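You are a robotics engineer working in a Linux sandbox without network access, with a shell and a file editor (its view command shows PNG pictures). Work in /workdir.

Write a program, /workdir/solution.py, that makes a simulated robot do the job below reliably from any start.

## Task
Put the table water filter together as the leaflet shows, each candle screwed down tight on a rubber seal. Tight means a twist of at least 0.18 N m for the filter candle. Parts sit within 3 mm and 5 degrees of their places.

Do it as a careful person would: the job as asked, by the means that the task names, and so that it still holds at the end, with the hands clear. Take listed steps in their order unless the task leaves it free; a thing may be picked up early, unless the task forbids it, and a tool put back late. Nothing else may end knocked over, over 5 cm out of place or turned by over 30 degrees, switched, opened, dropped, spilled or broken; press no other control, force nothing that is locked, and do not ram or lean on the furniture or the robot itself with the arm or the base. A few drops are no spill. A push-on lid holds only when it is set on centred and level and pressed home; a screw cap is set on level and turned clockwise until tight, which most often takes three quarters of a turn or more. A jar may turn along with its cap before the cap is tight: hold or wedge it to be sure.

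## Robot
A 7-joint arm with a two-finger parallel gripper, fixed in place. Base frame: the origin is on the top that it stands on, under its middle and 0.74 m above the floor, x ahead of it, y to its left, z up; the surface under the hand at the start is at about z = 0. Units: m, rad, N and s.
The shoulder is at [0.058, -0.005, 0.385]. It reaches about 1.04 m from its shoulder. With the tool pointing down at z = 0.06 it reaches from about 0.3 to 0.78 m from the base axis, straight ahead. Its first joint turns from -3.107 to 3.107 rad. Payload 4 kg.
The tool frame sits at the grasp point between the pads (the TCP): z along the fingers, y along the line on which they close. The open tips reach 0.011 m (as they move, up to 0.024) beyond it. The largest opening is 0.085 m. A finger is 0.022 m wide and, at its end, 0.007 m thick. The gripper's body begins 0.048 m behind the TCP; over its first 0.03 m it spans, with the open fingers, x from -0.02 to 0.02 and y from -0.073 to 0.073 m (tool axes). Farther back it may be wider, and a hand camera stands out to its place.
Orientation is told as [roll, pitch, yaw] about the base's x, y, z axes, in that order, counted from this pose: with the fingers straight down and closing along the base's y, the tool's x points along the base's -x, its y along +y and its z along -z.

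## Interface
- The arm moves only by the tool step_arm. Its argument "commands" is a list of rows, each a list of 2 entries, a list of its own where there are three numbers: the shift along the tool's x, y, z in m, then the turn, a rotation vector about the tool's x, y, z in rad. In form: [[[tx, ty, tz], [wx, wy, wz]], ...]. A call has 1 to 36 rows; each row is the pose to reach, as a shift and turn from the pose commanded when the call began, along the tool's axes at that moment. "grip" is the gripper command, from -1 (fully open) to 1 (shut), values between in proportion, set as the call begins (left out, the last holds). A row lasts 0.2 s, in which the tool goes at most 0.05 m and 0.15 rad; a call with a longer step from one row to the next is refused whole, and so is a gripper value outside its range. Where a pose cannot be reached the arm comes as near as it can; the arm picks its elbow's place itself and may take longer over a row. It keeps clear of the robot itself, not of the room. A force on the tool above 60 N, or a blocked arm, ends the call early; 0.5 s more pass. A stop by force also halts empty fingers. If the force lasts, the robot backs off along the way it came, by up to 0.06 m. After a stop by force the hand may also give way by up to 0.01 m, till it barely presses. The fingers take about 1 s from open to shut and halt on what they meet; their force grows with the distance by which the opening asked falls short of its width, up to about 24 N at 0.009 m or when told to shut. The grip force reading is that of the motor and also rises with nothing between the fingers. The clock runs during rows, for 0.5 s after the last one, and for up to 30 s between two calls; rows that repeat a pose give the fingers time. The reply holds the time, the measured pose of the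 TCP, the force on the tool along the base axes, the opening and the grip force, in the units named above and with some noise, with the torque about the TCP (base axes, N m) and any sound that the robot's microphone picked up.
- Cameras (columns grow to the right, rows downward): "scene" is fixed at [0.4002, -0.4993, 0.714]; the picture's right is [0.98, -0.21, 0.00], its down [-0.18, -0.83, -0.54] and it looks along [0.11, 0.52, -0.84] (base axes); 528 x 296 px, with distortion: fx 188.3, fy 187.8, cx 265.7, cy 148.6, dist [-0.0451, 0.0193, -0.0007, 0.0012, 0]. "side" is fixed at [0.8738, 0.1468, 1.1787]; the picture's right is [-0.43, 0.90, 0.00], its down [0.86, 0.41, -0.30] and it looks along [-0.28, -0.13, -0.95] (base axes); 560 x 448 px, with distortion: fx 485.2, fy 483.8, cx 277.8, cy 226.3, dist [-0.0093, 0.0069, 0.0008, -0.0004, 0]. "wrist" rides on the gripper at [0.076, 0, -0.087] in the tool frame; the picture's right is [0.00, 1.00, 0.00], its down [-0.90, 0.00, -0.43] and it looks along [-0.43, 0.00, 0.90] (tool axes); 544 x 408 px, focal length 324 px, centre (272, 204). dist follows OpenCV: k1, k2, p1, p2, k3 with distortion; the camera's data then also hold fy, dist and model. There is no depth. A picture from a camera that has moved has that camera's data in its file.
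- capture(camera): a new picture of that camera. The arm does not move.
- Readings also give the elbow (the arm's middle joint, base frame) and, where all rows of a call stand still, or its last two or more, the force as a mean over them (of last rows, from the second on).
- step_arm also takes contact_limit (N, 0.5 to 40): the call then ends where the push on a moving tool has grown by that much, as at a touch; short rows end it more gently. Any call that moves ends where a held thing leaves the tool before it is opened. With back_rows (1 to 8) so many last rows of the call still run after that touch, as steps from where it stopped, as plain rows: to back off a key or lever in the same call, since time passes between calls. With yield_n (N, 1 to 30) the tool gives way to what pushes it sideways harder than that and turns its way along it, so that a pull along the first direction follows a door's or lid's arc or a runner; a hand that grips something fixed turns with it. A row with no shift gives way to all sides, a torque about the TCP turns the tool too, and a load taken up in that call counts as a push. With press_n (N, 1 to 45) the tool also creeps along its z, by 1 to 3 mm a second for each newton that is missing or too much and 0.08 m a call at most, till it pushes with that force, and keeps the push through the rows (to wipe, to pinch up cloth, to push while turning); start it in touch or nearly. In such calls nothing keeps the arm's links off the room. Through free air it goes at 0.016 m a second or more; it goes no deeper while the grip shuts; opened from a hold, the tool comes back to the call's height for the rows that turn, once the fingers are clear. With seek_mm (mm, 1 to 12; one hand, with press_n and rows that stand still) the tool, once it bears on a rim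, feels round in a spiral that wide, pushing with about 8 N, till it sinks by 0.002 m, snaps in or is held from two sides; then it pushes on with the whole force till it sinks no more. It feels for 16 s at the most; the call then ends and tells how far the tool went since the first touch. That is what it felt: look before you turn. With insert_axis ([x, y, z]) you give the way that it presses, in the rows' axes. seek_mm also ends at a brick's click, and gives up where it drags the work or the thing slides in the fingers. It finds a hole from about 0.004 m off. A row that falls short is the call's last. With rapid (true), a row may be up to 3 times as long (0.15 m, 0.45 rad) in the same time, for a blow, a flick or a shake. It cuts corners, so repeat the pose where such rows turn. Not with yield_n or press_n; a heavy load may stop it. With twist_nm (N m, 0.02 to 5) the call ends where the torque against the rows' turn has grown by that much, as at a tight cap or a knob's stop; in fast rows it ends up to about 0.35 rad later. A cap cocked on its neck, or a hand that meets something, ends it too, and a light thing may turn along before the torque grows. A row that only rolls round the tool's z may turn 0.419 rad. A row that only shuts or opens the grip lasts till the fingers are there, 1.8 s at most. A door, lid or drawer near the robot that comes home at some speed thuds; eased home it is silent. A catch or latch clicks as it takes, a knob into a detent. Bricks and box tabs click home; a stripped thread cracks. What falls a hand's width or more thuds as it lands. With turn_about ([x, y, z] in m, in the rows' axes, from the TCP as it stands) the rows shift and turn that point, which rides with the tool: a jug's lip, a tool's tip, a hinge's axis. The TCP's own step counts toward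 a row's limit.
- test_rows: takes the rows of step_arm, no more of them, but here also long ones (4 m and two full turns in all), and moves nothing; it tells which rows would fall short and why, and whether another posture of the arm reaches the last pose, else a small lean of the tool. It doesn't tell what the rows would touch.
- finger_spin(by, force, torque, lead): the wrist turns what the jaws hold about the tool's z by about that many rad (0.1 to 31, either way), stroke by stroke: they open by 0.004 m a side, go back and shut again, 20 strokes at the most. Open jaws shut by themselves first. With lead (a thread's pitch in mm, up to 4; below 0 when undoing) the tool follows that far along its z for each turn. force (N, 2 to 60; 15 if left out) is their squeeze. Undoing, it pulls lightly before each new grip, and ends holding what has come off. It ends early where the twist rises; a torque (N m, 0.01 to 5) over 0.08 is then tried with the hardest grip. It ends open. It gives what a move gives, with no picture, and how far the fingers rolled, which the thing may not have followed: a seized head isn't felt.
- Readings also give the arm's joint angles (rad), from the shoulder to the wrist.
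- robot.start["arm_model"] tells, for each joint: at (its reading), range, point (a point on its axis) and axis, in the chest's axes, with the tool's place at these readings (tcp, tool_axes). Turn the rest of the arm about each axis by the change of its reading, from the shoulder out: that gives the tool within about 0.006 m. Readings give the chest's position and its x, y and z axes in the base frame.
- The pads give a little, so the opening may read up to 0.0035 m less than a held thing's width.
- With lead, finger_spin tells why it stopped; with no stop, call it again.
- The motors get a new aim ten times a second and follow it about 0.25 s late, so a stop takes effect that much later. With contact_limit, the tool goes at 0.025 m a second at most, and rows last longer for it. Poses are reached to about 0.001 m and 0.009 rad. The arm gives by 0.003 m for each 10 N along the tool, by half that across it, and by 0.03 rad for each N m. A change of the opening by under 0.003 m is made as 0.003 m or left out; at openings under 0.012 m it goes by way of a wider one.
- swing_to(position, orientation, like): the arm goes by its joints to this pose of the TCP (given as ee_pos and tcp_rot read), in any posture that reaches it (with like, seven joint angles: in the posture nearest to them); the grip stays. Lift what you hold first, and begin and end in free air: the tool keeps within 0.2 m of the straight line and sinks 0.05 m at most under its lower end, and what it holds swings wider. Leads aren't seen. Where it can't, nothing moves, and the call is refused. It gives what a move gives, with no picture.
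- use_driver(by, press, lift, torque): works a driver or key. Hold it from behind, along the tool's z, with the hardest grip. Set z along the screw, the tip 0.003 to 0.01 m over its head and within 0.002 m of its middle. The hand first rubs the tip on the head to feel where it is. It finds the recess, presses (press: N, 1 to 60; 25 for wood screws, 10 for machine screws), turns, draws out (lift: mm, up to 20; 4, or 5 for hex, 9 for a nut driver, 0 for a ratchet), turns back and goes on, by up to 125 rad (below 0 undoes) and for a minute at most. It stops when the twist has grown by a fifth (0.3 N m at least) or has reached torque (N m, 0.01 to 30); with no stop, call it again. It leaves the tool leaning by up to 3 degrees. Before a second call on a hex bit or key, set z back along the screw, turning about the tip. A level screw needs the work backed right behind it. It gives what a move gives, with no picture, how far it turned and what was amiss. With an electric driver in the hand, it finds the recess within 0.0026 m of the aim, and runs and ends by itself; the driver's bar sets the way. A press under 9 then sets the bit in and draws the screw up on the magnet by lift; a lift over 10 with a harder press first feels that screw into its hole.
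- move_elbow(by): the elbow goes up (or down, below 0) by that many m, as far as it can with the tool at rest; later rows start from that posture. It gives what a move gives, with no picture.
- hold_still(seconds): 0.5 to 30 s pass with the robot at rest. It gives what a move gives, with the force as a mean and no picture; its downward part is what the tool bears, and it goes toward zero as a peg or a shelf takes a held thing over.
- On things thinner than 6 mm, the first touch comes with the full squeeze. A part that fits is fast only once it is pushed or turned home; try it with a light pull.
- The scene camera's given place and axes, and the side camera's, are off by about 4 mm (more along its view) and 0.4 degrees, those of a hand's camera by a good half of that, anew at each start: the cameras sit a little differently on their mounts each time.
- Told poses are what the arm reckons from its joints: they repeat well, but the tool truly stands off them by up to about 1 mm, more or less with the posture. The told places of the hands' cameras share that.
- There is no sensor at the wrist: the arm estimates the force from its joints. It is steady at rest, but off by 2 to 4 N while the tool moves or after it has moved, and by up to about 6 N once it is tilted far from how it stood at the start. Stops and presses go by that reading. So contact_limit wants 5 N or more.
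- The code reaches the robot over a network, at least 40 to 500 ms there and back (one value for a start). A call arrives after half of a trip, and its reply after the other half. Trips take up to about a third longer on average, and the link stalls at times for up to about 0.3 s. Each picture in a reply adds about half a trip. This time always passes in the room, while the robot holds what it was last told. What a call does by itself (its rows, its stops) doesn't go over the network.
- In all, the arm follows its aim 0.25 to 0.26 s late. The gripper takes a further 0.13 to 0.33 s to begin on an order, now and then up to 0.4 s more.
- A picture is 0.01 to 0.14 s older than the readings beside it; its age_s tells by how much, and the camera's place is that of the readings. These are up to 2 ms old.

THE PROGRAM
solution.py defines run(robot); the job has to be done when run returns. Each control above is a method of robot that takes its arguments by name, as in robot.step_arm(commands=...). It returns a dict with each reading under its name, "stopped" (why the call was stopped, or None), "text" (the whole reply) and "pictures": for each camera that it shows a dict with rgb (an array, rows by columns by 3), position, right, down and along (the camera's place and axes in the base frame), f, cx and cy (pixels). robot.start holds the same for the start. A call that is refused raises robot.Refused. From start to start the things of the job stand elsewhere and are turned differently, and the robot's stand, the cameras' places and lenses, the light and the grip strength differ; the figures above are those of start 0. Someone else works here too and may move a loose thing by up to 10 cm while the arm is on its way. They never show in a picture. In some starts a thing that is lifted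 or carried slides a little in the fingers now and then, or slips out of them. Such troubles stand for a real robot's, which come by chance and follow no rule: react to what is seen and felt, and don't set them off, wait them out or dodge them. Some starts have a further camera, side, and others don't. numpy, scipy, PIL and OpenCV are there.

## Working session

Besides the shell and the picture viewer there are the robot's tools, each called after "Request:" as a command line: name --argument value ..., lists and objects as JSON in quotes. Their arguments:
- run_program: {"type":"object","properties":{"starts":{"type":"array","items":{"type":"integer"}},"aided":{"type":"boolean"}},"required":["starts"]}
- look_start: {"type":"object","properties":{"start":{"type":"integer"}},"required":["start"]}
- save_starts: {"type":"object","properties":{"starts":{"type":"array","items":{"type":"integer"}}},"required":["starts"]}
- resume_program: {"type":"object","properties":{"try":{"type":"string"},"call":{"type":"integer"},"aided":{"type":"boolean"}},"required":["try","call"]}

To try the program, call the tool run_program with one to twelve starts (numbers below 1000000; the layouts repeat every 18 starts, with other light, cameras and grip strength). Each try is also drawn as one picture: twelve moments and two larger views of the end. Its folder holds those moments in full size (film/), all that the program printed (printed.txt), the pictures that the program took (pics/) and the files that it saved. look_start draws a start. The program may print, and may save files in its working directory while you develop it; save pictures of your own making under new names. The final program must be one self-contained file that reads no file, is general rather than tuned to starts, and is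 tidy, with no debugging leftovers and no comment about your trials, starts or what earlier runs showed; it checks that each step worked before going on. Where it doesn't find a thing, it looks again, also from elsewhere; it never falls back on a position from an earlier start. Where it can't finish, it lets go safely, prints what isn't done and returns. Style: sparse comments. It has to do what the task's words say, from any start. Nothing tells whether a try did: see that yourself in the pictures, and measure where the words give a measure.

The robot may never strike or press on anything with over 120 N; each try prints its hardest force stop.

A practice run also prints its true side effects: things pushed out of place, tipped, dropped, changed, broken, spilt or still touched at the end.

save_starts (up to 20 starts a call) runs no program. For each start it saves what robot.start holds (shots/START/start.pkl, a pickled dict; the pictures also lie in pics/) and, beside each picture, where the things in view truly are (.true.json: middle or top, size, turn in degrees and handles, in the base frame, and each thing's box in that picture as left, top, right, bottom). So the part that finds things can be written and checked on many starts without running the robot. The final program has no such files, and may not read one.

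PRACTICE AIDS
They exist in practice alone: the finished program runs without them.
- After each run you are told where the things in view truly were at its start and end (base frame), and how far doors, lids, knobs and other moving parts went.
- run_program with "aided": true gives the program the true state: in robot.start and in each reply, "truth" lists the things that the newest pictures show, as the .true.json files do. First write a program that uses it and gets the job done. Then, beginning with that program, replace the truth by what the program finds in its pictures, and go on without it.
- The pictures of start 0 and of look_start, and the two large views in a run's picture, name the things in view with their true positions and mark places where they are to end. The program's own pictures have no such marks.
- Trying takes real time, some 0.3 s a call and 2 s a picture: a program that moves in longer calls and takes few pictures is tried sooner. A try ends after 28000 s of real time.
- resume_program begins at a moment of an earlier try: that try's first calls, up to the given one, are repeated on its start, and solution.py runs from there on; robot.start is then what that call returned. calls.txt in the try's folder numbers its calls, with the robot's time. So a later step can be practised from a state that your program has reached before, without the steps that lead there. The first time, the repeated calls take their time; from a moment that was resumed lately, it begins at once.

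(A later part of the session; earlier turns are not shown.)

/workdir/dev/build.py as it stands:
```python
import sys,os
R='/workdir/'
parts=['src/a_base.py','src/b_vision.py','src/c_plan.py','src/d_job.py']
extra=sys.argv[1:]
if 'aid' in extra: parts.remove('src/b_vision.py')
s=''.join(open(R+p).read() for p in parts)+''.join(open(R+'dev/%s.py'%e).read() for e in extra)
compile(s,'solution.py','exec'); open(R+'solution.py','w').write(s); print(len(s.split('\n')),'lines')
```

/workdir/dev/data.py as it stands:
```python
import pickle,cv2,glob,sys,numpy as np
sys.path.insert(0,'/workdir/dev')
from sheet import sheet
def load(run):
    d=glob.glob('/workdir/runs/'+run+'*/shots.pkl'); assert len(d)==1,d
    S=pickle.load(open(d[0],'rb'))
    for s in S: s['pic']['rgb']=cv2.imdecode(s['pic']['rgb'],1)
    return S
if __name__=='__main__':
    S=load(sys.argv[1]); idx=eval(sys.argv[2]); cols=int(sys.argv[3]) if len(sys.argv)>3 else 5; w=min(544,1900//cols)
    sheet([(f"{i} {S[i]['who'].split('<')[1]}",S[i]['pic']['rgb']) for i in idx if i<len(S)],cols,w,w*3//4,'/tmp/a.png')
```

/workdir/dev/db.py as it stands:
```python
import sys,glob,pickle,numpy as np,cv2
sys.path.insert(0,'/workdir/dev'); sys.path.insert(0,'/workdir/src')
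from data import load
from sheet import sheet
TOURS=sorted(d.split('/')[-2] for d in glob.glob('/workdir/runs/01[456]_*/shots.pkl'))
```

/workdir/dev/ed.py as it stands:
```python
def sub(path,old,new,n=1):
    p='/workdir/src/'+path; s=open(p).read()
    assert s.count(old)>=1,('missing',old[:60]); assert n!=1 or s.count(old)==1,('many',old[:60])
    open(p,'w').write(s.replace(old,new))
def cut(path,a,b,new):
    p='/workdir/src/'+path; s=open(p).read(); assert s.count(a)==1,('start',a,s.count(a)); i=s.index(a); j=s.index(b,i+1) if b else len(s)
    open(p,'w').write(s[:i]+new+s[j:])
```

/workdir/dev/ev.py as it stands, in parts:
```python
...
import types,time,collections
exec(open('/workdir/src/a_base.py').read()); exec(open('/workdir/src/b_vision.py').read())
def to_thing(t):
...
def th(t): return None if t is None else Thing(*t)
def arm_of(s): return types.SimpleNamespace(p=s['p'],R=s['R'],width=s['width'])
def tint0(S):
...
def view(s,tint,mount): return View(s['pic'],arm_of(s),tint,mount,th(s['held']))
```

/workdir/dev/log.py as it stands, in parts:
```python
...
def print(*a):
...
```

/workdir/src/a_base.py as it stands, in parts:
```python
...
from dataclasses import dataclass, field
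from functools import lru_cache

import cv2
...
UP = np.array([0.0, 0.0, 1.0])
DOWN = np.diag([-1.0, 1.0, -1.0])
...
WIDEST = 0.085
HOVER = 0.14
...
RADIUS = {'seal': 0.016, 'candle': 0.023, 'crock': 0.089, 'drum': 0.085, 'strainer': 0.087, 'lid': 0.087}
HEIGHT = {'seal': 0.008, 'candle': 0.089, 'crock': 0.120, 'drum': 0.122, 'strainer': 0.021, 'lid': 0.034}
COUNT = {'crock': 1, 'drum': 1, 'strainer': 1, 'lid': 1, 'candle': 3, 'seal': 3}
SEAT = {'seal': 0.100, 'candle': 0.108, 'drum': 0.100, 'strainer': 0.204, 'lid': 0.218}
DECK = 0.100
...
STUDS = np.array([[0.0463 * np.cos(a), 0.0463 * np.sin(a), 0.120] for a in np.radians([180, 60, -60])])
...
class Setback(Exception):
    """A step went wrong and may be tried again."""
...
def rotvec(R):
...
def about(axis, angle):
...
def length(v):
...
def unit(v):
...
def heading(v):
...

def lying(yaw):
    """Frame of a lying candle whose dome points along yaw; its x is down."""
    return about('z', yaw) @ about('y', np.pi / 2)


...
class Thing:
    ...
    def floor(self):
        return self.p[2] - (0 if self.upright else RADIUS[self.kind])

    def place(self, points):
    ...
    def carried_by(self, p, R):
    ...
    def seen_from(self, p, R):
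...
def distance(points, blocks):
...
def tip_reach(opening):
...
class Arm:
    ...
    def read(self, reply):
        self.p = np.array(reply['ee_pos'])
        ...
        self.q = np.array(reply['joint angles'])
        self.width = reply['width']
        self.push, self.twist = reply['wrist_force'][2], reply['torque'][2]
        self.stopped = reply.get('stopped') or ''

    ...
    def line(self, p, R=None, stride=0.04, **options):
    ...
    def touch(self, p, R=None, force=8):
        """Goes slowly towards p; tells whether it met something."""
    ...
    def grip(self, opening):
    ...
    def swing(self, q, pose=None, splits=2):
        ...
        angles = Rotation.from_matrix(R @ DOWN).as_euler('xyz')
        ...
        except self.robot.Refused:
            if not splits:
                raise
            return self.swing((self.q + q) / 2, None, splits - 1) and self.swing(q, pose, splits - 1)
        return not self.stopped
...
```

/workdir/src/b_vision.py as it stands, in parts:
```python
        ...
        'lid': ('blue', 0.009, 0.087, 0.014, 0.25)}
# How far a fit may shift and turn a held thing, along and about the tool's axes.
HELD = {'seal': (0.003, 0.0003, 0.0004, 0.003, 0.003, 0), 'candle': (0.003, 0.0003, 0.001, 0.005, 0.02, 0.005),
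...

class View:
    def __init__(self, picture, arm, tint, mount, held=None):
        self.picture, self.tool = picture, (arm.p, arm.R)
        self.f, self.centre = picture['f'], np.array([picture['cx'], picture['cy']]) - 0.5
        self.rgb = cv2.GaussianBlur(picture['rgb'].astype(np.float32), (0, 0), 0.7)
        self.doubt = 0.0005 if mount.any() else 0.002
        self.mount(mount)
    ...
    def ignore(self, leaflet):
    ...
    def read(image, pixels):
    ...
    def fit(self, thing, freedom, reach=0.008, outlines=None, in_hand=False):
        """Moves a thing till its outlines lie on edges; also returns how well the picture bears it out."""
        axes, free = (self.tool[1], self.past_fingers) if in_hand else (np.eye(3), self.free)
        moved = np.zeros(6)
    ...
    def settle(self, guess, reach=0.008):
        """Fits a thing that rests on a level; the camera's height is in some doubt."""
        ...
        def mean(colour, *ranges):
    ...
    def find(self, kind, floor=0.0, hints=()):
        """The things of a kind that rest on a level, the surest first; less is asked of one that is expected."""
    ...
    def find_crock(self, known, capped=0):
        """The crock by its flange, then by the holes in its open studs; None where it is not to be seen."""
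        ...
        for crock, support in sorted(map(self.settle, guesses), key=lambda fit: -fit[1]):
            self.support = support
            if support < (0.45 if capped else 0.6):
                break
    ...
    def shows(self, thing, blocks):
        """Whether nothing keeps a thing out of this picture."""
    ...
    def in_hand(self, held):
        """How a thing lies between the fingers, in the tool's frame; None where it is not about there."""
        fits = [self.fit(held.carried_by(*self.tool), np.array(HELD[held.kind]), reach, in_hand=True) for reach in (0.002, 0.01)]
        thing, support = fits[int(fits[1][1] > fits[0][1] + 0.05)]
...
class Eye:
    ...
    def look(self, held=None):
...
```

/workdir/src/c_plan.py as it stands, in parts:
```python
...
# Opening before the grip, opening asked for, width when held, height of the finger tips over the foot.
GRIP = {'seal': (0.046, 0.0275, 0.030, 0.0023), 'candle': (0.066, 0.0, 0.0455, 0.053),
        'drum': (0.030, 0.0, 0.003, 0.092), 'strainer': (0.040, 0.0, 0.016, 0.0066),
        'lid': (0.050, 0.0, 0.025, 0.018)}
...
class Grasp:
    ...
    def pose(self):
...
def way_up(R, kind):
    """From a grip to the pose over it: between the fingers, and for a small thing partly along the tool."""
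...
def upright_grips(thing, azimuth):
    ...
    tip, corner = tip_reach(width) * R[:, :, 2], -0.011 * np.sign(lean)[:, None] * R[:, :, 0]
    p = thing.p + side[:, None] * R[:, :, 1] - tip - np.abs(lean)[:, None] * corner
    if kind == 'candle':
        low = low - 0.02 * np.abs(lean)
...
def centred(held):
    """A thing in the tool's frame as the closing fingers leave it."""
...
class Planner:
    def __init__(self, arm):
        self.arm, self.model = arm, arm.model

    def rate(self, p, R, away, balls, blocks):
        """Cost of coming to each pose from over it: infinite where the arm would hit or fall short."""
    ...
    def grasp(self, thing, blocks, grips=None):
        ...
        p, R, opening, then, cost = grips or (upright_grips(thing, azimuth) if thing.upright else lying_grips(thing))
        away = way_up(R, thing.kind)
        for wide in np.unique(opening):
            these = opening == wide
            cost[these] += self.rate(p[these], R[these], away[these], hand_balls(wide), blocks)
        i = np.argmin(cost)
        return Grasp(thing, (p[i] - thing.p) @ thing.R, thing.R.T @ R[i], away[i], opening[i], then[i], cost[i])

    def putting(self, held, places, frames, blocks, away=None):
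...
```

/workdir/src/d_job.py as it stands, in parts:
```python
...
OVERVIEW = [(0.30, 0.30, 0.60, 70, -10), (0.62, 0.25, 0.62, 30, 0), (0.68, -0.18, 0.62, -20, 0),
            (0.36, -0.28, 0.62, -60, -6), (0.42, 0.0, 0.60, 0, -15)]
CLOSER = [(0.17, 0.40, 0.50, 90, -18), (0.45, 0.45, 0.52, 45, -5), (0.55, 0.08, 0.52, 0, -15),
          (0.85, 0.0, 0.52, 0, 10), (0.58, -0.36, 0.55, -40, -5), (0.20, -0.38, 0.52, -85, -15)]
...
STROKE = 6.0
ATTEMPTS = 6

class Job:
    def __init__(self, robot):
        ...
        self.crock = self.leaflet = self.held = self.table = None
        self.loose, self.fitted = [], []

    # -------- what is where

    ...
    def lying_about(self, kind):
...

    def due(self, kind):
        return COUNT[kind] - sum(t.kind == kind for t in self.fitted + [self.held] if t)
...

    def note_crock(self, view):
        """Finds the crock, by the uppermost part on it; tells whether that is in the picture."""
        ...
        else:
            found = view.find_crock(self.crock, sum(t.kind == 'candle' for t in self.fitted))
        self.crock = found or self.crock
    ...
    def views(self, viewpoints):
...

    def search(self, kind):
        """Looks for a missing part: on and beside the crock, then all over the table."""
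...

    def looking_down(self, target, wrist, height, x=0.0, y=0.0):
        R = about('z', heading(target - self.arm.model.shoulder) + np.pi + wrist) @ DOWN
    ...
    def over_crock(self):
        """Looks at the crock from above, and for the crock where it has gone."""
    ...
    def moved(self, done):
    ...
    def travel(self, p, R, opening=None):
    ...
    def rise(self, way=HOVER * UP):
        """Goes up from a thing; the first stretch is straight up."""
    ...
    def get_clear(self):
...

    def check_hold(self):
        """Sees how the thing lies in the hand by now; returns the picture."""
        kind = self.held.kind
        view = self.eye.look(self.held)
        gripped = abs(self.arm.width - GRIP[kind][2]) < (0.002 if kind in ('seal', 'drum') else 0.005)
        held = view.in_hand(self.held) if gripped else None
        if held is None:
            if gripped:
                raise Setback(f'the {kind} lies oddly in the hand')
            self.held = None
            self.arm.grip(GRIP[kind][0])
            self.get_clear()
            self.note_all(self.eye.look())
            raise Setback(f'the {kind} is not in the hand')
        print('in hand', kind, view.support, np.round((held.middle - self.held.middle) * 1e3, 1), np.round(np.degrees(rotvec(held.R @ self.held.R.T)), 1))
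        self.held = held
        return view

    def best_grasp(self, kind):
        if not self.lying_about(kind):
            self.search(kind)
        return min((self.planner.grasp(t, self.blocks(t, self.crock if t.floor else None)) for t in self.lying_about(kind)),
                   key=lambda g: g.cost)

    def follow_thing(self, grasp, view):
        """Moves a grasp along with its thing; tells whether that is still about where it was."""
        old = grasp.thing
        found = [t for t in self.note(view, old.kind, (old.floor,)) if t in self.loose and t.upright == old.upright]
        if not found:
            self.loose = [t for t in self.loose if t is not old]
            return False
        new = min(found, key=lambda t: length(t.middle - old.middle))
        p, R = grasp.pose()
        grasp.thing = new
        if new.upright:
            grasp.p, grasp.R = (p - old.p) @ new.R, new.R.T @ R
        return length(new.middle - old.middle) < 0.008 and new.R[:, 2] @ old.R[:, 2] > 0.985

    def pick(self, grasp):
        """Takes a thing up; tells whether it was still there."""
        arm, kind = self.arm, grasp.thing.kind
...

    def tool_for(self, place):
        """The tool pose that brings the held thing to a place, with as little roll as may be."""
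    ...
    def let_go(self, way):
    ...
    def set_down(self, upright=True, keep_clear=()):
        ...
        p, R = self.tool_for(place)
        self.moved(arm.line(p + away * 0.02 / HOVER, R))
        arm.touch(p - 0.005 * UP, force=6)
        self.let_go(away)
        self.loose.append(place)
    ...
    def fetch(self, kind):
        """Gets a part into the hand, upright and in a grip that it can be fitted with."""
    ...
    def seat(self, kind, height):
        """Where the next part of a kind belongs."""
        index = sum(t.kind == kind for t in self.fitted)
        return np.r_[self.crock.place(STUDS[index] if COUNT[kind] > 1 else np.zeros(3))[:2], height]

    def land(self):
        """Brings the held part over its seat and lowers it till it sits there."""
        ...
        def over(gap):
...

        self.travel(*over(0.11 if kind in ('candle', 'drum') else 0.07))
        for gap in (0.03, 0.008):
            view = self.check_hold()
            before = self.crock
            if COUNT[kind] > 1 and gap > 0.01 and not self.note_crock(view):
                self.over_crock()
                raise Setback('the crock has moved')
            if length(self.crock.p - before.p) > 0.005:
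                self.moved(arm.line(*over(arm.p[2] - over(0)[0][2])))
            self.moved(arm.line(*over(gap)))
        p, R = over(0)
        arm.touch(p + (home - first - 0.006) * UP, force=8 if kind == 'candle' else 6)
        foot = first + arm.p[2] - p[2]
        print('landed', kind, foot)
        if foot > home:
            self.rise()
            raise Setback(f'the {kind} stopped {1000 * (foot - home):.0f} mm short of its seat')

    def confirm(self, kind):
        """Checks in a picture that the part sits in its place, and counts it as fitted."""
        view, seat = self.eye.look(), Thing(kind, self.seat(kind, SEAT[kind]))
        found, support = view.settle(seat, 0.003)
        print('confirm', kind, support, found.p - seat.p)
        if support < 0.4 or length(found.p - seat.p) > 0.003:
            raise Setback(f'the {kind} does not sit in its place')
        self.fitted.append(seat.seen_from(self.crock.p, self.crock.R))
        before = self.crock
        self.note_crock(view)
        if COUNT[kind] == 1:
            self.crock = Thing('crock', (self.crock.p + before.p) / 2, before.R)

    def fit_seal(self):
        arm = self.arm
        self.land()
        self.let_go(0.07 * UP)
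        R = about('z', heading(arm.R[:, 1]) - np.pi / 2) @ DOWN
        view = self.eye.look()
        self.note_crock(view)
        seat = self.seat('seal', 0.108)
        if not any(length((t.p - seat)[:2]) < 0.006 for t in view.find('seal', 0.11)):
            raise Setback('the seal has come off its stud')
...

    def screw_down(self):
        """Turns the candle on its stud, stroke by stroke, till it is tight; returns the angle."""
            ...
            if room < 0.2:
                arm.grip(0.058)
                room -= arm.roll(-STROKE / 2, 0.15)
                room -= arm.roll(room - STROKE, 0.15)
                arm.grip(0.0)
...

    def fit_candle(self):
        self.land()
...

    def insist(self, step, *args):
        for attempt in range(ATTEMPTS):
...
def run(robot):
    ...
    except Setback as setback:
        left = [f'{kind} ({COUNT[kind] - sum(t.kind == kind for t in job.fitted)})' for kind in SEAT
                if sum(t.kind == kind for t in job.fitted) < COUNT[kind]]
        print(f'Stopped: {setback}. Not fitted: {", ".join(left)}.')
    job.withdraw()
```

```bash
cd /workdir; cat > dev/slides.py <<'E'
exec(open('/workdir/dev/ev.py').read())
import glob
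np.set_printoptions(suppress=True,precision=1,linewidth=200)
for d in sorted(glob.glob('/workdir/runs/'+sys.argv[1]+'*/shots.pkl')):
    run=d.split('/')[-2]; S=pickle.load(open(d,'rb')); last=None; n=0
    for i,s in enumerate(S):
        h=th(s['held']); who=s['who'].split('<')
        def tr(kind):
            T=[(to_thing(t),t) for t in s['truth'] or [] if t['name'].endswith(kind)]
            return min(T,key=lambda t:length(t[0].middle-s['p']),default=(None,None))
        if not h: continue
        t,raw=tr(h.kind)
        if t is None: continue
        if S[i-1]['held'] is None:
            n+=1; s0=S[i-1]; T=[to_thing(x) for x in s0['truth'] or [] if x['name'].endswith(h.kind)]
            last=min(T,key=lambda t:length(t.middle-s0['p'])).seen_from(s0['p'],s0['R']).middle if T else None
        now=t.seen_from(s['p'],s['R']).middle
        if last is not None and length((now-last)*[1,0,1])>0.0018:
            print(run[-2:],i,'lift',n,h.kind,who[2],'moved tool',(now-last)*1e3,'world',s['R']@(now-last)*1e3,'tilt',raw['tilt'],'belief tilt',round(np.degrees(np.arccos(h.carried_by(s['p'],s['R']).R[2,2]))),'w',s['width'])
        last=now
E
python3 dev/slides.py 017; python3 - <<'E'
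import sys; sys.path.insert(0,'/workdir/dev')
from data import *
S=load('017_start26'); print(S[42]['truth'])
E
```

```text
18 88 lift 11 drum rise moved tool [ 48.  -10.4 124. ] world [   5.7    8.9 -133. ] tilt 0 belief tilt 1 w 0.0
18 93 lift 12 drum pick moved tool [ 0.3 -0.8  5.9] world [-0.3  1.1 -5.8] tilt 1 belief tilt 0 w 0.0035
18 100 lift 13 drum pick moved tool [ 1.7 -0.4  0.8] world [ 1.3  1.1 -0.8] tilt 0 belief tilt 0 w 0.0035
18 116 lift 15 lid land moved tool [-0.   0.1  2. ] world [-0.  -0.1 -2. ] tilt 1 belief tilt 0 w 0.0251
20 75 lift 6 candle set_down moved tool [ 1.6 -0.4 -1.5] world [ 0.4 -0.1  2.2] tilt 0 belief tilt 0 w 0.0451
20 100 lift 10 drum pick moved tool [ 0.  -0.7  2.4] world [ 0.4  0.6 -2.4] tilt 1 belief tilt 0 w 0.0024
22 62 lift 7 candle land moved tool [-1.  -0.1  1.5] world [-1.   0.2 -1.5] tilt 1 belief tilt 0 w 0.0459
26 28 lift 3 seal pick moved tool [-42.  -97.   57.8] world [104.   45.9 -39.9] tilt 0 belief tilt 0 w 0.0281
26 29 lift 3 seal land moved tool [11.2 48.6 51.7] world [-13.1 -47.3 -52.4] tilt 0 belief tilt 0 w 0.0281
26 30 lift 3 seal set_down moved tool [-18.5 176.6 -47. ] world [  20.8 -175.4   50.5] tilt 0 belief tilt 0 w 0.0281
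26 42 lift 4 seal land moved tool [-1.3 -0.2  2.2] world [-1.9  0.4 -1.7] tilt 3 belief tilt 0 w 0.0296
26 60 lift 6 candle rise moved tool [39.8  2.1 96.2] world [  8.7  38.9 -96.2] tilt 90 belief tilt 90 w 0.0108
26 79 lift 7 candle set_down moved tool [-1.6  0.3  1.8] world [-0.2 -0.3 -2.4] tilt 3 belief tilt 0 w 0.0456
26 98 lift 10 candle set_down moved tool [-0.2  0.   1.9] world [-0.3 -1.2 -1.5] tilt 2 belief tilt 0 w 0.0456
26 104 lift 11 candle land moved tool [-1.   1.2  6.7] world [-1.  -1.2 -6.7] tilt 1 belief tilt 0 w 0.0432
26 117 lift 13 candle set_down moved tool [-1.6 -0.7  1.3] world [-0.7 -0.2 -2.1] tilt 3 belief tilt 0 w 0.0456
26 129 lift 15 drum pick moved tool [ 0.1 -0.1  2.2] world [ 0.2  0.  -2.2] tilt 1 belief tilt 1 w 0.0036
26 130 lift 15 drum land moved tool [ 0.1  0.7 -1.8] world [-0.1 -0.6  1.8] tilt 0 belief tilt 0 w 0.0036
26 137 lift 16 strainer land moved tool [-1.2  0.1  2. ] world [-0.4 -1.1 -2. ] tilt 0 belief tilt 0 w 0.0159
[{'name': 'rubber seal', 'centre': [0.435, -0.089, 0.104], 'size': [0.032, 0.032, 0.008], 'yaw': -16.0, 'tilt': 0, 'foot_top_z': [0.1, 0.108]}, {'name': 'rubber seal', 'centre': [0.51, -0.069, 0.153], 'size': [0.032, 0.032, 0.008], 'yaw': -107.0, 'tilt': 3, 'foot_top_z': [0.148, 0.158]}, {'name': 'rubber seal', 'centre': [0.455, -0.012, 0.104], 'size': [0.032, 0.032, 0.008], 'yaw': -45.0, 'tilt': 0, 'foot_top_z': [0.1, 0.108]}, {'name': 'filter drum', 'centre': [0.274, 0.093, 0.061], 'size': [0.17, 0.17, 0.122], 'yaw': -140.0, 'tilt': 0, 'foot_top_z': [0.0, 0.122]}, {'name': 'silt strainer', 'centre': [0.594, -0.303, 0.011], 'size': [0.174, 0.174, 0.021], 'yaw': -140.0, 'tilt': 0, 'foot_top_z': [0.0, 0.021]}, {'name': 'filter lid', 'centre': [0.227, 0.377, 0.017], 'size': [0.174, 0.174, 0.034], 'yaw': 6.0, 'tilt':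 0, 'foot_top_z': [0.0, 0.034]}, {'name': 'filter candle', 'centre': [0.767, -0.05, 0.023], 'size': [0.048, 0.046, 0.089], 'yaw': 41.0, 'tilt': 90, 'foot_top_z': [0.0, 0.047]}, {'name': 'filter candle', 'centre': [0.669, -0.159, 0.023], 'size': [0.048, 0.046, 0.089], 'yaw': -98.0, 'tilt': 90, 'foot_top_z': [0.0, 0.047]}, {'name': 'filter candle', 'centre': [0.808, -0.239, 0.023], 'size': [0.048, 0.046, 0.089], 'yaw': 114.0, 'tilt': 90, 'foot_top_z': [0.0, 0.047]}, {'name': 'filter crock', 'centre': [0.482, -0.041, 0.06], 'size': [0.178, 0.221, 0.12], 'yaw': 135.0, 'tilt': 0, 'foot_top_z': [0.0, 0.12]}, {'name': 'filter leaflet', 'centre': [0.432, -0.493, 0.133], 'size': [0.42, 0.193, 0.265], 'yaw': 136.0, 'tilt': 0, 'foot_top_z': [0.0, 0.265]}]
```

```bash
cd /workdir; cat > /tmp/e.py <<'E'
import sys; sys.path.insert(0,'/workdir/dev')
from ed import *
B='b_vision.py'
cut(B,"# How far a fit may shift","\n\nclass View",'''# How far a fit may shift and turn a held thing: along the pads, across them and downward, then about these.
HELD = {'seal': (0.0005, 0.0003, 0.002, 0.003, 0.02, 0), 'candle': (0.001, 0.0003, 0.002, 0.005, 0.03, 0.005),
        'drum': (0.001, 0.0005, 0.002, 0.01, 0.02, 0.02), 'strainer': (0.001, 0.001, 0.002, 0.02, 0.03, 0),
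        'lid': (0.001, 0.001, 0.002, 0.02, 0.03, 0)}
''')
sub(B,"        self.picture, self.tool = picture, (arm.p, arm.R)\n","""        self.picture, self.tool = picture, (arm.p, arm.R)
        level = unit(np.cross(UP, arm.R[:, 1]))
        self.hanging = np.c_[level, arm.R[:, 1], np.cross(level, arm.R[:, 1])]
""")
sub(B,"(self.tool[1], self.past_fingers) if in_hand","(self.hanging, self.past_fingers) if in_hand")
cut(B,"        fits = [self.fit(held.carried_by(*self.tool)","        self.support = support\n        if support > 0.45",'''        was, fits = held.carried_by(*self.tool), []
        for slide, reach in ((0, 0.002), (0.003, 0.003), (0.007, 0.003), (0.011, 0.003), (0.005, 0.01)):
            guess = Thing(was.kind, was.p + slide * self.hanging[:, 2], was.R)
            thing, support = self.fit(guess, np.array(HELD[held.kind]), reach, in_hand=True)
            fits.append((thing, support - 0.04 * bool(slide)))
        thing, support = max(fits, key=lambda fit: fit[1])
''')
E
python3 /tmp/e.py; cat > dev/chain.py <<'E'
exec(open('/workdir/dev/ev.py').read()); exec(open('/workdir/src/c_plan.py').read())
np.set_printoptions(suppress=True,precision=1,linewidth=200)
import glob
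stats=collections.defaultdict(list)
for d in [d for a in sys.argv[1].split(',') for d in sorted(glob.glob('/workdir/runs/'+a+'*/shots.pkl'))]:
    run=d.split('/')[-2]; S=load(run); tint=tint0(S); h=None
    for i,s in enumerate(S):
        if s['held'] is None: h=None; continue
        k=s['held'][0]; m=s['mount']
        if h is None:
            s0=S[i-1]; L=min([th(x) for x in s0['loose'] if x[0]==k],key=lambda t:length(t.middle-s0['p']))
            t,sup=view(s0,tint,m).settle(L,0.003)
            h=centred((t if t.upright else L).seen_from(s0['p'],s0['R']))
        v=View(s['pic'],arm_of(s),tint,m,h); g=v.in_hand(h)
        T=[(to_thing(t),t) for t in s['truth'] or [] if t['name'].endswith(k)]
        t,raw=min(T,key=lambda t:length(t[0].middle-s['p']),default=(None,None))
        if t is None: continue
        inh=length(t.seen_from(s['p'],s['R']).middle-h.middle)<0.02
        if not inh or not g:
            print(run[-2:],i,k,'in hand truly',inh,'fit',bool(g),round(v.support,2)); continue
        w=g.carried_by(s['p'],s['R']); e=(w.middle-t.middle)@v.hanging*1e3; tl=np.degrees(np.arccos(np.clip(w.R[2,2],-1,1)))-raw['tilt']
        stats[k].append([*e,tl,v.support])
        if length(e)>2.2 or abs(tl)>2: print(run[-2:],i,k,s['who'].split('<')[2],'err',e,'tilt err',round(tl,1),raw['tilt'],round(v.support,2))
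        h=g
np.set_printoptions(precision=2)
for k,a in stats.items(): a=np.array(a); print(k,len(a),'mean',a.mean(0),'sd',a.std(0),'min support',a[:,4].min().round(2))
E
time python3 dev/chain.py 017
```

```text
18 13 seal land err [-0.8  0.6 -0. ] tilt err 2.1 0 1.0
18 14 seal land err [-0.5 -0.1  1.8] tilt err 3.5 0 0.97
18 25 seal land err [ 0.2 -0.2  0.3] tilt err 2.4 0 0.93
18 33 seal land err [0.1 0.4 0.1] tilt err 2.3 0 0.96
18 70 candle set_down err [ 0.6 -0.4 -0.2] tilt err 2.3 88 0.96
18 88 drum in hand truly False fit False 0.04
18 94 drum set_down err [ 1.1 -0.3 -2. ] tilt err -0.1 1 0.84
20 22 seal land err [0.2 0.2 0.5] tilt err 2.7 0 0.97
20 30 seal land err [-0.1  0.6  1.1] tilt err 3.0 0 0.9
20 31 seal land err [0.  0.1 1.6] tilt err 2.3 1 0.92
20 32 seal land err [0.2 1.1 1.1] tilt err 2.9 1 0.9
20 74 candle pick err [ 2.1 -1.2 -0.3] tilt err 0.7 90 0.89
22 14 seal land err [-0.3 -0.4  1. ] tilt err 3.2 0 0.95
22 55 candle pick err [ 1.8 -0.1 -0.1] tilt err -2.8 90 0.76
26 13 seal land err [-1.3 -0.8  1.3] tilt err 2.2 0 0.98
26 14 seal land err [-0.7 -0.8  1.5] tilt err 3.1 0 0.95
26 22 seal land err [-0.6 -0.7  1.1] tilt err 2.5 0 1.0
26 28 seal in hand truly False fit False 0.0
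26 29 seal in hand truly False fit False 0.0
26 30 seal in hand truly False fit False 0.0
26 41 seal land err [-1.3 -0.8  1.1] tilt err 2.4 0 0.95
26 43 seal land err [-1.  -0.8 -0.1] tilt err -2.2 3 0.94
26 60 candle in hand truly False fit False 0.21
26 78 candle pick err [-0.4  0.7  0.3] tilt err -3.1 92 1.0
26 92 candle set_down err [-1.1 -0.4  1. ] tilt err 2.3 89 1.0
26 116 candle pick err [ 0.1 -0.6  1.8] tilt err -3.5 93 1.0
26 117 candle set_down err [ 2.2  0.2 -1.6] tilt err -1.9 3 0.99
seal 40 mean [-0.08  0.    0.56  1.57  0.97] sd [0.62 0.47 0.64 1.22 0.04] min support 0.86
candle 63 mean [ 0.17 -0.18 -0.43 -0.13  0.97] sd [0.68 0.47 0.74 1.13 0.07] min support 0.62
drum 11 mean [ 0.42 -0.12 -1.21 -0.    0.79] sd [0.47 0.46 0.55 0.33 0.13] min support 0.51
strainer 9 mean [ 0.46  0.05 -0.54  0.1   0.89] sd [0.41 0.57 0.6  0.29 0.06] min support 0.83
lid 9 mean [ 0.77 -0.18 -0.27  0.26  0.97] sd [0.49 0.47 0.6  0.39 0.03] min support 0.91
real	0m9.802s
user	0m9.701s
sys	0m0.246s
```

```bash
cd /workdir; sed -i "s/'seal': (0.0005, 0.0003, 0.002, 0.003, 0.02, 0)/'seal': (0.0005, 0.0003, 0.0015, 0.003, 0.002, 0)/" src/b_vision.py; python3 dev/chain.py 017 | grep -E "seal"; grep -h -B2 "landed" runs/017_start*/log.txt | grep step_arm | cut -c1-175 | grep -v candle | tail -22
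```

```text
20 32 seal land err [ 1.7  1.  -1.2] tilt err -0.9 1 0.86
26 28 seal in hand truly False fit False 0.0
26 29 seal in hand truly False fit False 0.0
26 30 seal in hand truly False fit False 0.0
26 42 seal land err [ 0.5 -0.8 -0.7] tilt err -2.6 3 0.89
26 43 seal land err [-0.9 -0.8 -0.2] tilt err -2.7 3 0.94
26 44 seal land err [-0.5 -0.5  0.2] tilt err -2.7 3 0.96
seal 40 mean [ 0.51 -0.02 -0.28 -0.11  0.96] sd [0.66 0.49 0.59 0.78 0.04] min support 0.86
387 t653/721 step_arm<land<fit_on_top n1 p[0.3961 0.0143 0.2752] q[0.07 0.24 0.03 2.06 -0.01 0.84 -0.09] F[-2.1 -0.1 0.9] Tz-0.12 w0.0253 g43.8 
388 t655/726 step_arm<land<fit_on_top n5 p[0.3977 0.014 0.2609] q[0.07 0.27 0.03 2.08 -0.01 0.79 -0.09] F[-1.8 -1.2 2.0] Tz-0.17 w0.0253 g43.5 stopped in row 5: the force on t
 34 t65/49 step_arm<land<fit_seal n1 p[0.5047 -0.0895 0.1544] q[-0.2 0.67 0.0 1.82 -0.01 0.64 0.11] F[-0.1 0.7 0.9] Tz0.1 w0.0301 g7.2 
 35 t66/51 step_arm<land<fit_seal n5 p[0.5051 -0.089 0.1419] q[-0.2 0.7 0.0 1.83 -0.01 0.61 0.11] F[1.7 -0.6 -0.9] Tz0.11 w0.0316 g12.8 stopped in row 5: the force on the tool
 59 t93/77 step_arm<land<fit_seal n1 p[0.5283 -0.0129 0.1556] q[-0.02 0.78 -0.01 1.58 0.02 0.95 0.08] F[0.1 -1.0 1.6] Tz0.13 w0.0295 g6.7 
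 60 t95/80 step_arm<land<fit_seal n5 p[0.5287 -0.0121 0.1423] q[-0.02 0.8 -0.01 1.58 0.02 0.91 0.08] F[0.3 0.7 -2.6] Tz0.16 w0.0313 g15.0 stopped in row 5: the force on the to
 84 t123/104 step_arm<land<fit_seal n1 p[0.5843 -0.0691 0.1546] q[-0.12 0.9 0.01 1.32 0.01 1.09 0.09] F[-0.3 -1.5 -0.2] Tz0.1 w0.0301 g6.2 
 85 t125/106 step_arm<land<fit_seal n5 p[0.5843 -0.0687 0.1431] q[-0.12 0.91 0.01 1.33 0.01 1.07 0.08] F[-1.0 -1.0 0.6] Tz0.16 w0.0316 g14.3 stopped in row 5: the force on the
 34 t71/55 step_arm<land<fit_seal n1 p[0.4353 -0.0888 0.1548] q[-0.24 0.58 0.0 2.05 -0.01 0.52 0.12] F[-0.8 2.1 -0.6] Tz0.16 w0.0296 g9.3 
 35 t73/57 step_arm<land<fit_seal n5 p[0.4344 -0.0891 0.1426] q[-0.24 0.61 0.0 2.06 -0.01 0.48 0.13] F[1.6 1.3 -2.7] Tz0.19 w0.0296 g9.7 stopped in row 5: the force on the too
 59 t103/86 step_arm<land<fit_seal n1 p[0.4579 -0.0109 0.1563] q[0.01 0.68 0.02 1.82 0.03 0.82 0.17] F[-0.4 -0.4 0.4] Tz0.14 w0.0296 g8.6 
 60 t105/88 step_arm<land<fit_seal n5 p[0.4577 -0.0112 0.1435] q[0.01 0.7 0.02 1.83 0.03 0.78 0.17] F[2.0 2.2 -2.5] Tz0.1 w0.0296 g8.9 stopped in row 5: the force on the tool 
117 t183/155 step_arm<land<fit_seal n1 p[0.5171 -0.0689 0.158] q[-0.15 0.89 -0.01 1.38 0.02 1.23 0.01] F[0.7 1.2 1.1] Tz0.13 w0.0296 g8.0 
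118 t184/158 step_arm<land<fit_seal n5 p[0.5168 -0.0685 0.1466] q[-0.15 0.91 -0.01 1.38 0.02 1.2 0.01] F[1.3 0.4 2.2] Tz0.26 w0.0296 g8.4 stopped in row 5: the force on the to
124 t190/166 step_arm<land<fit_seal n1 p[0.5163 -0.0689 0.1579] q[-0.16 0.89 -0.01 1.38 0.01 1.23 0.02] F[1.6 -1.4 0.8] Tz0.02 w0.0296 g8.0 
125 t192/168 step_arm<land<fit_seal n5 p[0.5164 -0.0688 0.1448] q[-0.16 0.91 -0.01 1.38 0.01 1.2 0.02] F[1.6 -0.5 -4.3] Tz0.04 w0.0308 g11.9 stopped in row 5: the force on the
424 t782/811 step_arm<land<fit_on_top n1 p[0.4969 0.0184 0.231] q[0.06 0.51 0.02 1.8 -0.01 0.84 -0.41] F[0.1 0.5 -2.0] Tz0.15 w0.0036 g33.9 
425 t784/814 step_arm<land<fit_on_top n5 p[0.497 0.0194 0.2169] q[0.06 0.54 0.02 1.81 -0.01 0.8 -0.41] F[0.7 1.7 -2.0] Tz0.08 w0.0036 g34.3 stopped in row 5: the force on the 
444 t811/835 step_arm<land<fit_on_top n1 p[0.4673 -0.0577 0.2618] q[-0.16 0.41 -0.02 1.85 0.01 0.88 1.28] F[0.2 -0.4 0.9] Tz0.07 w0.0159 g37.6 
445 t813/839 step_arm<land<fit_on_top n8 p[0.4684 -0.0564 0.235] q[-0.16 0.46 -0.02 1.88 0.02 0.8 1.27] F[-1.5 0.3 0.4] Tz0.12 w0.0159 g38.1 stopped in row 8: the force on the
464 t842/862 step_arm<land<fit_on_top n1 p[0.4679 -0.056 0.275] q[-0.12 0.39 0.02 1.83 -0.01 0.92 -0.0] F[0.4 -1.7 -1.2] Tz0.01 w0.0256 g38.1 
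465 t843/866 step_arm<land<fit_on_top n5 p[0.4676 -0.057 0.26] q[-0.12 0.41 0.02 1.86 -0.01 0.87 0.0] F[1.3 -0.4 1.7] Tz0.16 w0.0256 g38.0 stopped in row 5: the force on the t
```

```bash
cd /workdir; cat > /tmp/e.py <<'E'
import sys; sys.path.insert(0,'/workdir/dev')
from ed import *
A,B,C,D='a_base.py','b_vision.py','c_plan.py','d_job.py'
sub(A,"from functools import lru_cache\n","")
sub(A,"        self.width = reply['width']\n","        self.width, self.squeeze = reply['width'], reply['gripper_force']\n")
sub(A,"        self.push, self.twist = reply['wrist_force'][2], reply['torque'][2]\n","        self.twist = reply['torque'][2]\n")
sub(A,"""            if not splits:
                raise
""","""            if not splits:
                return self.line(p, R, stride=0.02)
""")
sub(A,"return self.p[2] - (0 if self.upright else RADIUS[self.kind])","return round(self.p[2] - (0 if self.upright else RADIUS[self.kind]), 4)")
sub(A,"def lying(yaw):",'''def plumb(R):
    """The tool's frame pointing straight down, with the fingers closing the same way."""
    return about('z', heading(R[:, 1]) - np.pi / 2) @ DOWN


def lying(yaw):''')

sub(C,"'seal': (0.046, 0.0275, 0.030, 0.0023)","'seal': (0.046, 0.0275, 0.030, 0.0016)")
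sub(C,"    p = thing.p + side[:, None] * R[:, :, 1] - tip - np.abs(lean)[:, None] * corner\n",
"""    share = np.minimum(2 * np.abs(lean), 0.65) if kind == 'seal' else np.abs(lean)
    p = thing.p + side[:, None] * R[:, :, 1] - tip - share[:, None] * corner
""")
sub(C,"        self.arm, self.model = arm, arm.model\n","        self.arm, self.model = arm, arm.model\n        self.failed = []\n")
sub(C,"""        away = way_up(R, thing.kind)
        for wide""","""        away = way_up(R, thing.kind)
        for p_bad, R_bad in self.failed:
            cost += 4 * (length(p - p_bad) < 0.02) * (length(rotvec(R_bad.T @ R)) < 0.33)
        # What a thing rests on is no obstacle to the finger tips.
        blocks = np.array(blocks)
        blocks[np.abs(blocks[:, 3] - thing.floor) < 0.01, 3] = thing.floor - 0.01
        for wide""")

sub(D,"ATTEMPTS = 6","ATTEMPTS = 10")
sub(D,"        self.loose, self.fitted = [], []\n","        self.loose, self.fitted = [], []\n        self.on_seat = False\n")
cut(D,"    def due(self, kind):","    def note_crock",'''    def done(self, kind):
        return sum(t.kind == kind for t in self.fitted)

    def due(self, kind):
        return COUNT[kind] - self.done(kind) - bool(self.held and self.held.kind == kind)

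    def note(self, view, kind, on_crock=False):
        """Brings the list of loose things of a kind up to date with a picture."""
        known = self.lying_about(kind)
        taken = [t.carried_by(self.crock.p, self.crock.R) for t in self.fitted if t.kind == kind]
        floors = {0.0, on_crock * (DECK if COUNT[kind] > 1 else SEAT[kind])} | {t.floor for t in known}
        found = [t for floor in floors for t in view.find(kind, floor, [k for k in known if k.floor == floor])
                 if all(length(t.middle - other.middle) > 0.012 for other in taken)
                 and (not floor or length((t.middle - self.crock.p)[:2]) < RADIUS['crock'])]
        unseen = [t for t in known if all(length(t.middle - f.middle) > 0.03 for f in found)]
        unseen.sort(key=lambda t: view.shows(t, self.blocks(t)))
        self.loose = [t for t in self.loose if t.kind != kind] + (found + unseen)[:self.due(kind)]
        return [t for t in found if t in self.loose]

    def note_all(self, view, but=None):
        view.ignore(self.leaflet)
        for kind in SEAT:
            if kind != but and self.due(kind):
                self.note(view, kind)

''')
sub(D,"view.find_crock(self.crock, sum(t.kind == 'candle' for t in self.fitted))","view.find_crock(self.crock, self.done('candle'))")
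sub(D,"        index = sum(t.kind == kind for t in self.fitted)\n        return np.r_[self.crock.place(STUDS[index] if","        return np.r_[self.crock.place(STUDS[self.done(kind)] if")
cut(D,"    def search(self, kind):","    def looking_down",'''    def search(self, kind, place):
        """Looks for a missing part: down on a place, then from ever farther off; tells whether all are found."""
        way = (place - self.arm.model.shoulder)[:2]
        tilt = np.clip(length(way) - 0.6, -0.3, 0.2)
        above = (*(place[:2] - 0.45 * tilt * unit(way)), 0.47, np.degrees(heading(way)), np.degrees(tilt))
        for view in self.views([above] + sorted(OVERVIEW + CLOSER, key=lambda v: length(place[:2] - v[:2]))):
            self.note_all(view, but=kind)
            self.note(view, kind, on_crock=True)
            if len(self.lying_about(kind)) == self.due(kind):
                return True
        return False

''')
cut(D,"    def check_hold(self):","    def tool_for",'''    def check_hold(self):
        """Sees how the thing lies in the hand by now; returns the picture."""
        arm, kind = self.arm, self.held.kind
        if arm.squeeze < 2.5 or arm.width < GRIP[kind][2] - (0.002 if kind == 'drum' else 0.006):
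            self.held, place = None, arm.p
            arm.grip(GRIP[kind][0])
            self.get_clear()
            self.search(kind, place)
            raise Setback(f'the {kind} is not in the hand')
        view = self.eye.look(self.held)
        held = view.in_hand(self.held)
        if held is None:
            raise Setback(f'the {kind} lies oddly in the hand')
        print('in hand', kind, view.support, np.round((held.middle - self.held.middle) * 1e3, 1), np.round(np.degrees(rotvec(held.R @ self.held.R.T)), 1))
        self.held = held
        return view

    def best_grasp(self, kind):
        if not self.lying_about(kind):
            self.search(kind, self.crock.p)
        if not self.lying_about(kind):
            raise Setback(f'no {kind} is to be seen')
        grasps = [self.planner.grasp(t, self.blocks(t)) for t in self.lying_about(kind)]
        return min(grasps, key=lambda g: g.cost - 10 * bool(g.thing.floor))

    def follow_thing(self, grasp, view):
        """Moves a grasp along with its thing; tells whether that is still about where it was."""
        old = grasp.thing
        found = [t for t in self.note(view, old.kind) if length(t.middle - old.middle) < 0.008
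                 and t.R[:, 2] @ old.R[:, 2] > 0.985]
        if not found:
            self.loose = [t for t in self.loose if t is not old]
            return False
        p, R = grasp.pose()
        grasp.thing = new = found[0]
        if new.upright and new.kind != 'strainer':
            grasp.p, grasp.R = (p - old.p) @ new.R, new.R.T @ R
        elif new.R[:, 0] @ old.R[:, 0] < 0:
            new.R = new.R @ about('z', np.pi)
        return True

    def approach(self, grasp):
        """Goes down to a thing, looking on the way; returns it as last seen, or None where it has moved."""
        arm, thing = self.arm, grasp.thing
        view = self.eye.look()
        self.note_all(view, but=thing.kind)
        for height in (0.04 if thing.upright else 0.055, 0.0):
            if not self.follow_thing(grasp, view):
                return None
            p, R = grasp.pose()
            goal = p + height / HOVER * grasp.away
            if arm.touch(goal, R, force=12 if height else 8) and length(arm.p - goal) > 0.003:
                self.planner.failed.append((p, R))
                print(f'Setback: the hand met something by the {thing.kind}')
                return None
            view = self.eye.look()
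        thing, support = view.settle(grasp.thing, 0.003)
        print('bottom', thing.kind, support, np.round((thing.middle - grasp.thing.middle) * 1e3, 1))
        # The camera now looks along a lying candle and cannot tell its distance.
        aside = length(np.cross(thing.middle - grasp.thing.middle, unit(thing.middle - view.origin)))
        if support > 0.4 and aside < 0.005:
            return thing if thing.upright else grasp.thing

    def pick(self, grasp):
        """Takes a thing up; tells whether that worked."""
        arm, kind = self.arm, grasp.thing.kind
        p, R = grasp.pose()
        self.travel(p + grasp.away, R, grasp.opening)
        thing = self.approach(grasp)
        if thing:
            arm.grip(GRIP[kind][1])
            if abs(arm.width - GRIP[kind][2]) < 0.004:
                self.loose.remove(grasp.thing)
                self.held = centred(thing.seen_from(arm.p, arm.R))
                self.rise(grasp.away)
                self.check_hold()
                return True
            self.planner.failed.append((p, R))
            arm.grip(grasp.opening)
        arm.line(p + grasp.away, stride=0.02)
        self.loose = [t for t in self.loose if t is not grasp.thing]
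        self.search(kind, grasp.thing.middle)
        return False

''')
sub(D,"""        self.moved(arm.line(p + away * 0.02 / HOVER, R))
        arm.touch(p - 0.005 * UP, force=6)
""","""        self.moved(arm.line(p + away * 0.03 / HOVER, R, stride=0.02))
        arm.touch(p + away * 0.01 / HOVER) or arm.touch(p - 0.005 * UP, force=6)
""")
cut(D,"        self.travel(*over(0.11 if","    def screw_down",'''        self.travel(*over(0.11 if kind in ('candle', 'drum') else 0.07))
        view, before = self.check_hold(), self.crock
        if COUNT[kind] > 1 and not self.note_crock(view):
            self.over_crock()
            raise Setback('the crock has moved')
        if length(self.crock.p - before.p) > 0.005:
            self.moved(arm.line(*over(arm.p[2] - over(0)[0][2])))
        self.moved(not arm.touch(*over(0.03), force=10))
        self.check_hold()
        self.moved(not arm.touch(*over(0.008), force=10))
        p, R = over(0)
        met = arm.touch(p + (home - first - 0.008) * UP, force=8 if kind == 'candle' else 6)
        foot = first + arm.p[2] - p[2]
        print('landed', kind, foot, met)
        self.moved(True)
        if foot > home or not met and kind != 'seal':
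            self.rise()
            raise Setback(f'the {kind} did not find its seat')

    def looks_at_seat(self, kind):
        """Pictures of a part on its seat: from where the hand is, then from other sides."""
        yield self.eye.look()
        for wrist in (0.0, 1.5, -1.5):
            self.travel(*self.looking_down(self.seat(kind, 0), wrist, SEAT[kind] + HEIGHT[kind] + 0.12), opening=WIDEST)
            yield self.eye.look()

    def lost(self, kind):
        self.on_seat = False
        self.search(kind, self.crock.p)
        return Setback(f'the {kind} is not on its seat')

    def confirm(self, kind):
        """Checks in a picture that the part sits in its place, and counts it as fitted."""
        seat = Thing(kind, self.seat(kind, SEAT[kind]))
        for view in self.looks_at_seat(kind):
            found, support = view.settle(seat, 0.003)
            print('confirm', kind, round(support, 2), np.round((found.p - seat.p) * 1e3, 1))
            if support > 0.5 and length(found.p - seat.p) < 0.003:
                break
        else:
            raise self.lost(kind)
        self.fitted.append(seat.seen_from(self.crock.p, self.crock.R))
        self.on_seat, before = False, self.crock
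        self.note_crock(view)
        if COUNT[kind] == 1:
            self.crock = Thing('crock', (self.crock.p + before.p) / 2, before.R)

    def push_seal(self):
        """Pushes the seal down its stud with a finger on either side."""
        arm = self.arm
        for view in self.looks_at_seat('seal'):
            self.note_crock(view)
            hints = [Thing('seal', self.seat('seal', z)) for z in (0.116, 0.108, DECK)]
            if any(support > 0.55 and length(t.p - hint.p) < 0.005 for hint in hints for t, support in [view.settle(hint, 0.004)]):
                break
        else:
            raise self.lost('seal')
        R, bottom = plumb(arm.R), self.seat('seal', DECK + HEIGHT['seal'] + tip_reach(0.018))
        arm.line(bottom + 0.05 * UP, R, opening=0.018, rest=4)
        arm.touch(bottom + 0.02 * UP, R)
        home = False
        for force in (30, 40):
            arm.touch(bottom - 0.0003 * force * UP, force=force)
            home = arm.p[2] < bottom[2] + 0.0015
            if home:
                break
        print('pushed', force, arm.p[2] - bottom[2])
        arm.line(bottom + 0.03 * UP) or arm.line(bottom + 0.03 * UP)
        arm.line(bottom + 0.1 * UP, opening=0.06, rest=2)
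        if not home:
            raise Setback('the seal is not pushed home')

''')
sub(D,"""                arm.grip(0.058)
                room -=""","""                arm.grip(0.058)
                arm.line(self.seat('candle', arm.p[2]), plumb(arm.R))
                room -=""")
cut(D,"    def fit_candle(self):","    def insist",'''    def screw_on(self):
        turned = self.screw_down()
        print('turned', turned)
        if turned is None:
            self.rise()
            raise Setback('the candle does not take the thread')

    def fit(self, kind):
        if not self.on_seat:
            if not self.held:
                self.fetch(kind)
            self.land()
            if kind == 'candle':
                self.screw_on()
            self.on_seat = True
            self.let_go((0.07 if kind == 'seal' else HOVER) * UP)
        if kind == 'seal':
            self.push_seal()
        self.confirm(kind)

''')
sub(D,"""        left = [f'{kind} ({COUNT[kind] - sum(t.kind == kind for t in job.fitted)})' for kind in SEAT
                if sum(t.kind == kind for t in job.fitted) < COUNT[kind]]
""","""        left = [f'{kind} ({COUNT[kind] - job.done(kind)})' for kind in SEAT if job.done(kind) < COUNT[kind]]
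""")
E
python3 /tmp/e.py && python3 dev/build.py log && python3 -m pyflakes solution.py 2>&1 | head; grep -n "def moved" -A7 src/d_job.py; grep -h "touch\|<fit_seal<fit" runs/017_start18/log.txt | head -8 | cut -c1-200
```

```text
1373 lines
python3.13: No module named pyflakes
150:    def moved(self, done):
151-        if self.held and ('left the tool' in self.arm.stopped or abs(self.arm.width - GRIP[self.held.kind][2]) > 0.012):
152-            self.check_hold()
153-        if not done:
154-            raise Setback(self.arm.stopped)
155-
156-    def travel(self, p, R, opening=None):
157-        if opening and abs(opening - self.arm.opening) > 0.002:
 38 picture 15 look<fit_seal<fit
 39 t74/57 step_arm<fit_seal<fit n5 p[0.4338 -0.0894 0.182] q[-0.24 0.51 0.0 2.03 -0.01 0.6 0.1] F[-0.5 0.2 1.2] Tz0.09 w0.0175 g0.0 
 40 t74/57 step_arm<fit_seal<fit n1 p[0.4348 -0.0898 0.1526] q[-0.24 0.58 0.0 2.04 -0.01 0.52 0.1] F[-0.1 0.3 0.9] Tz0.22 w0.0175 g0.0 
 41 t77/59 step_arm<fit_seal<fit n8 p[0.4354 -0.0893 0.132] q[-0.23 0.63 0.0 2.06 -0.01 0.45 0.1] F[0.1 -0.6 19.5] Tz0.02 w0.0181 g0.0 
 42 t78/61 step_arm<fit_seal<fit n1 p[0.4328 -0.0887 0.154] q[-0.24 0.58 0.0 2.05 -0.01 0.52 0.1] F[0.8 0.5 -1.3] Tz-0.08 w0.0175 g0.0 
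 43 t79/61 step_arm<fit_seal<fit n4 p[0.434 -0.0894 0.2332] q[-0.24 0.41 0.0 1.97 -0.01 0.76 0.1] F[0.4 0.5 0.0] Tz-0.01 w0.0608 g0.1 
 69 picture 26 look<fit_seal<fit
 70 t110/91 step_arm<fit_seal<fit n5 p[0.455 -0.0122 0.1821] q[-0.04 0.53 -0.01 1.99 0.0 0.62 0.12] F[-0.8 1.1 -0.2] Tz0.03 w0.0184 g0.1 
```

```bash
cd /workdir; cat > /tmp/e.py <<'E'
import sys; sys.path.insert(0,'/workdir/dev')
from ed import *
A,B,C,D='a_base.py','b_vision.py','c_plan.py','d_job.py'
sub(D,"""        if new.upright and new.kind != 'strainer':
            grasp.p, grasp.R = (p - old.p) @ new.R, new.R.T @ R
        elif new.R[:, 0] @ old.R[:, 0] < 0:
            new.R = new.R @ about('z', np.pi)
""","""        if new.upright:
            grasp.p, grasp.R = (p - old.p) @ new.R, new.R.T @ R
""")
sub(D,"for force in (30, 40):\n            arm.touch(bottom - 0.0003 * force * UP, force=force)","for force in (25, 40):\n            arm.touch(bottom - 0.00045 * force * UP, force=force)")
E
python3 /tmp/e.py && python3 dev/build.py log; cat > dev/sum.py <<'E'
import sys,glob,re
for d in sorted(glob.glob('/workdir/runs/'+sys.argv[1]+'*/log.txt')):
    L=open(d).read().split('\n'); f=lambda k:[l.split() for l in L if l.startswith(k)]
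    t=[l for l in L if re.match(r' *\d+ t\d+',l)][-1].split()[1]
    print(d.split('/')[-2],t,'land',' '.join(f"{l[1][:2]}{float(l[2])*1e3:.1f}" for l in f('landed')),'| turn',' '.join(l[1][:4] for l in f('turned')),'| push',' '.join(f"{l[1]}:{float(l[2])*1e3:.1f}" for l in f('pushed')),'| conf min',min([float(l[2]) for l in f('confirm')] or [0]),len(f('confirm')),'| picks',len(f('bottom')),'searches',sum('picture' in l and 'search' in l for l in L),'swingsplit',sum('swing<swing' in l for l in L))
E
```

```text
1371 lines
```

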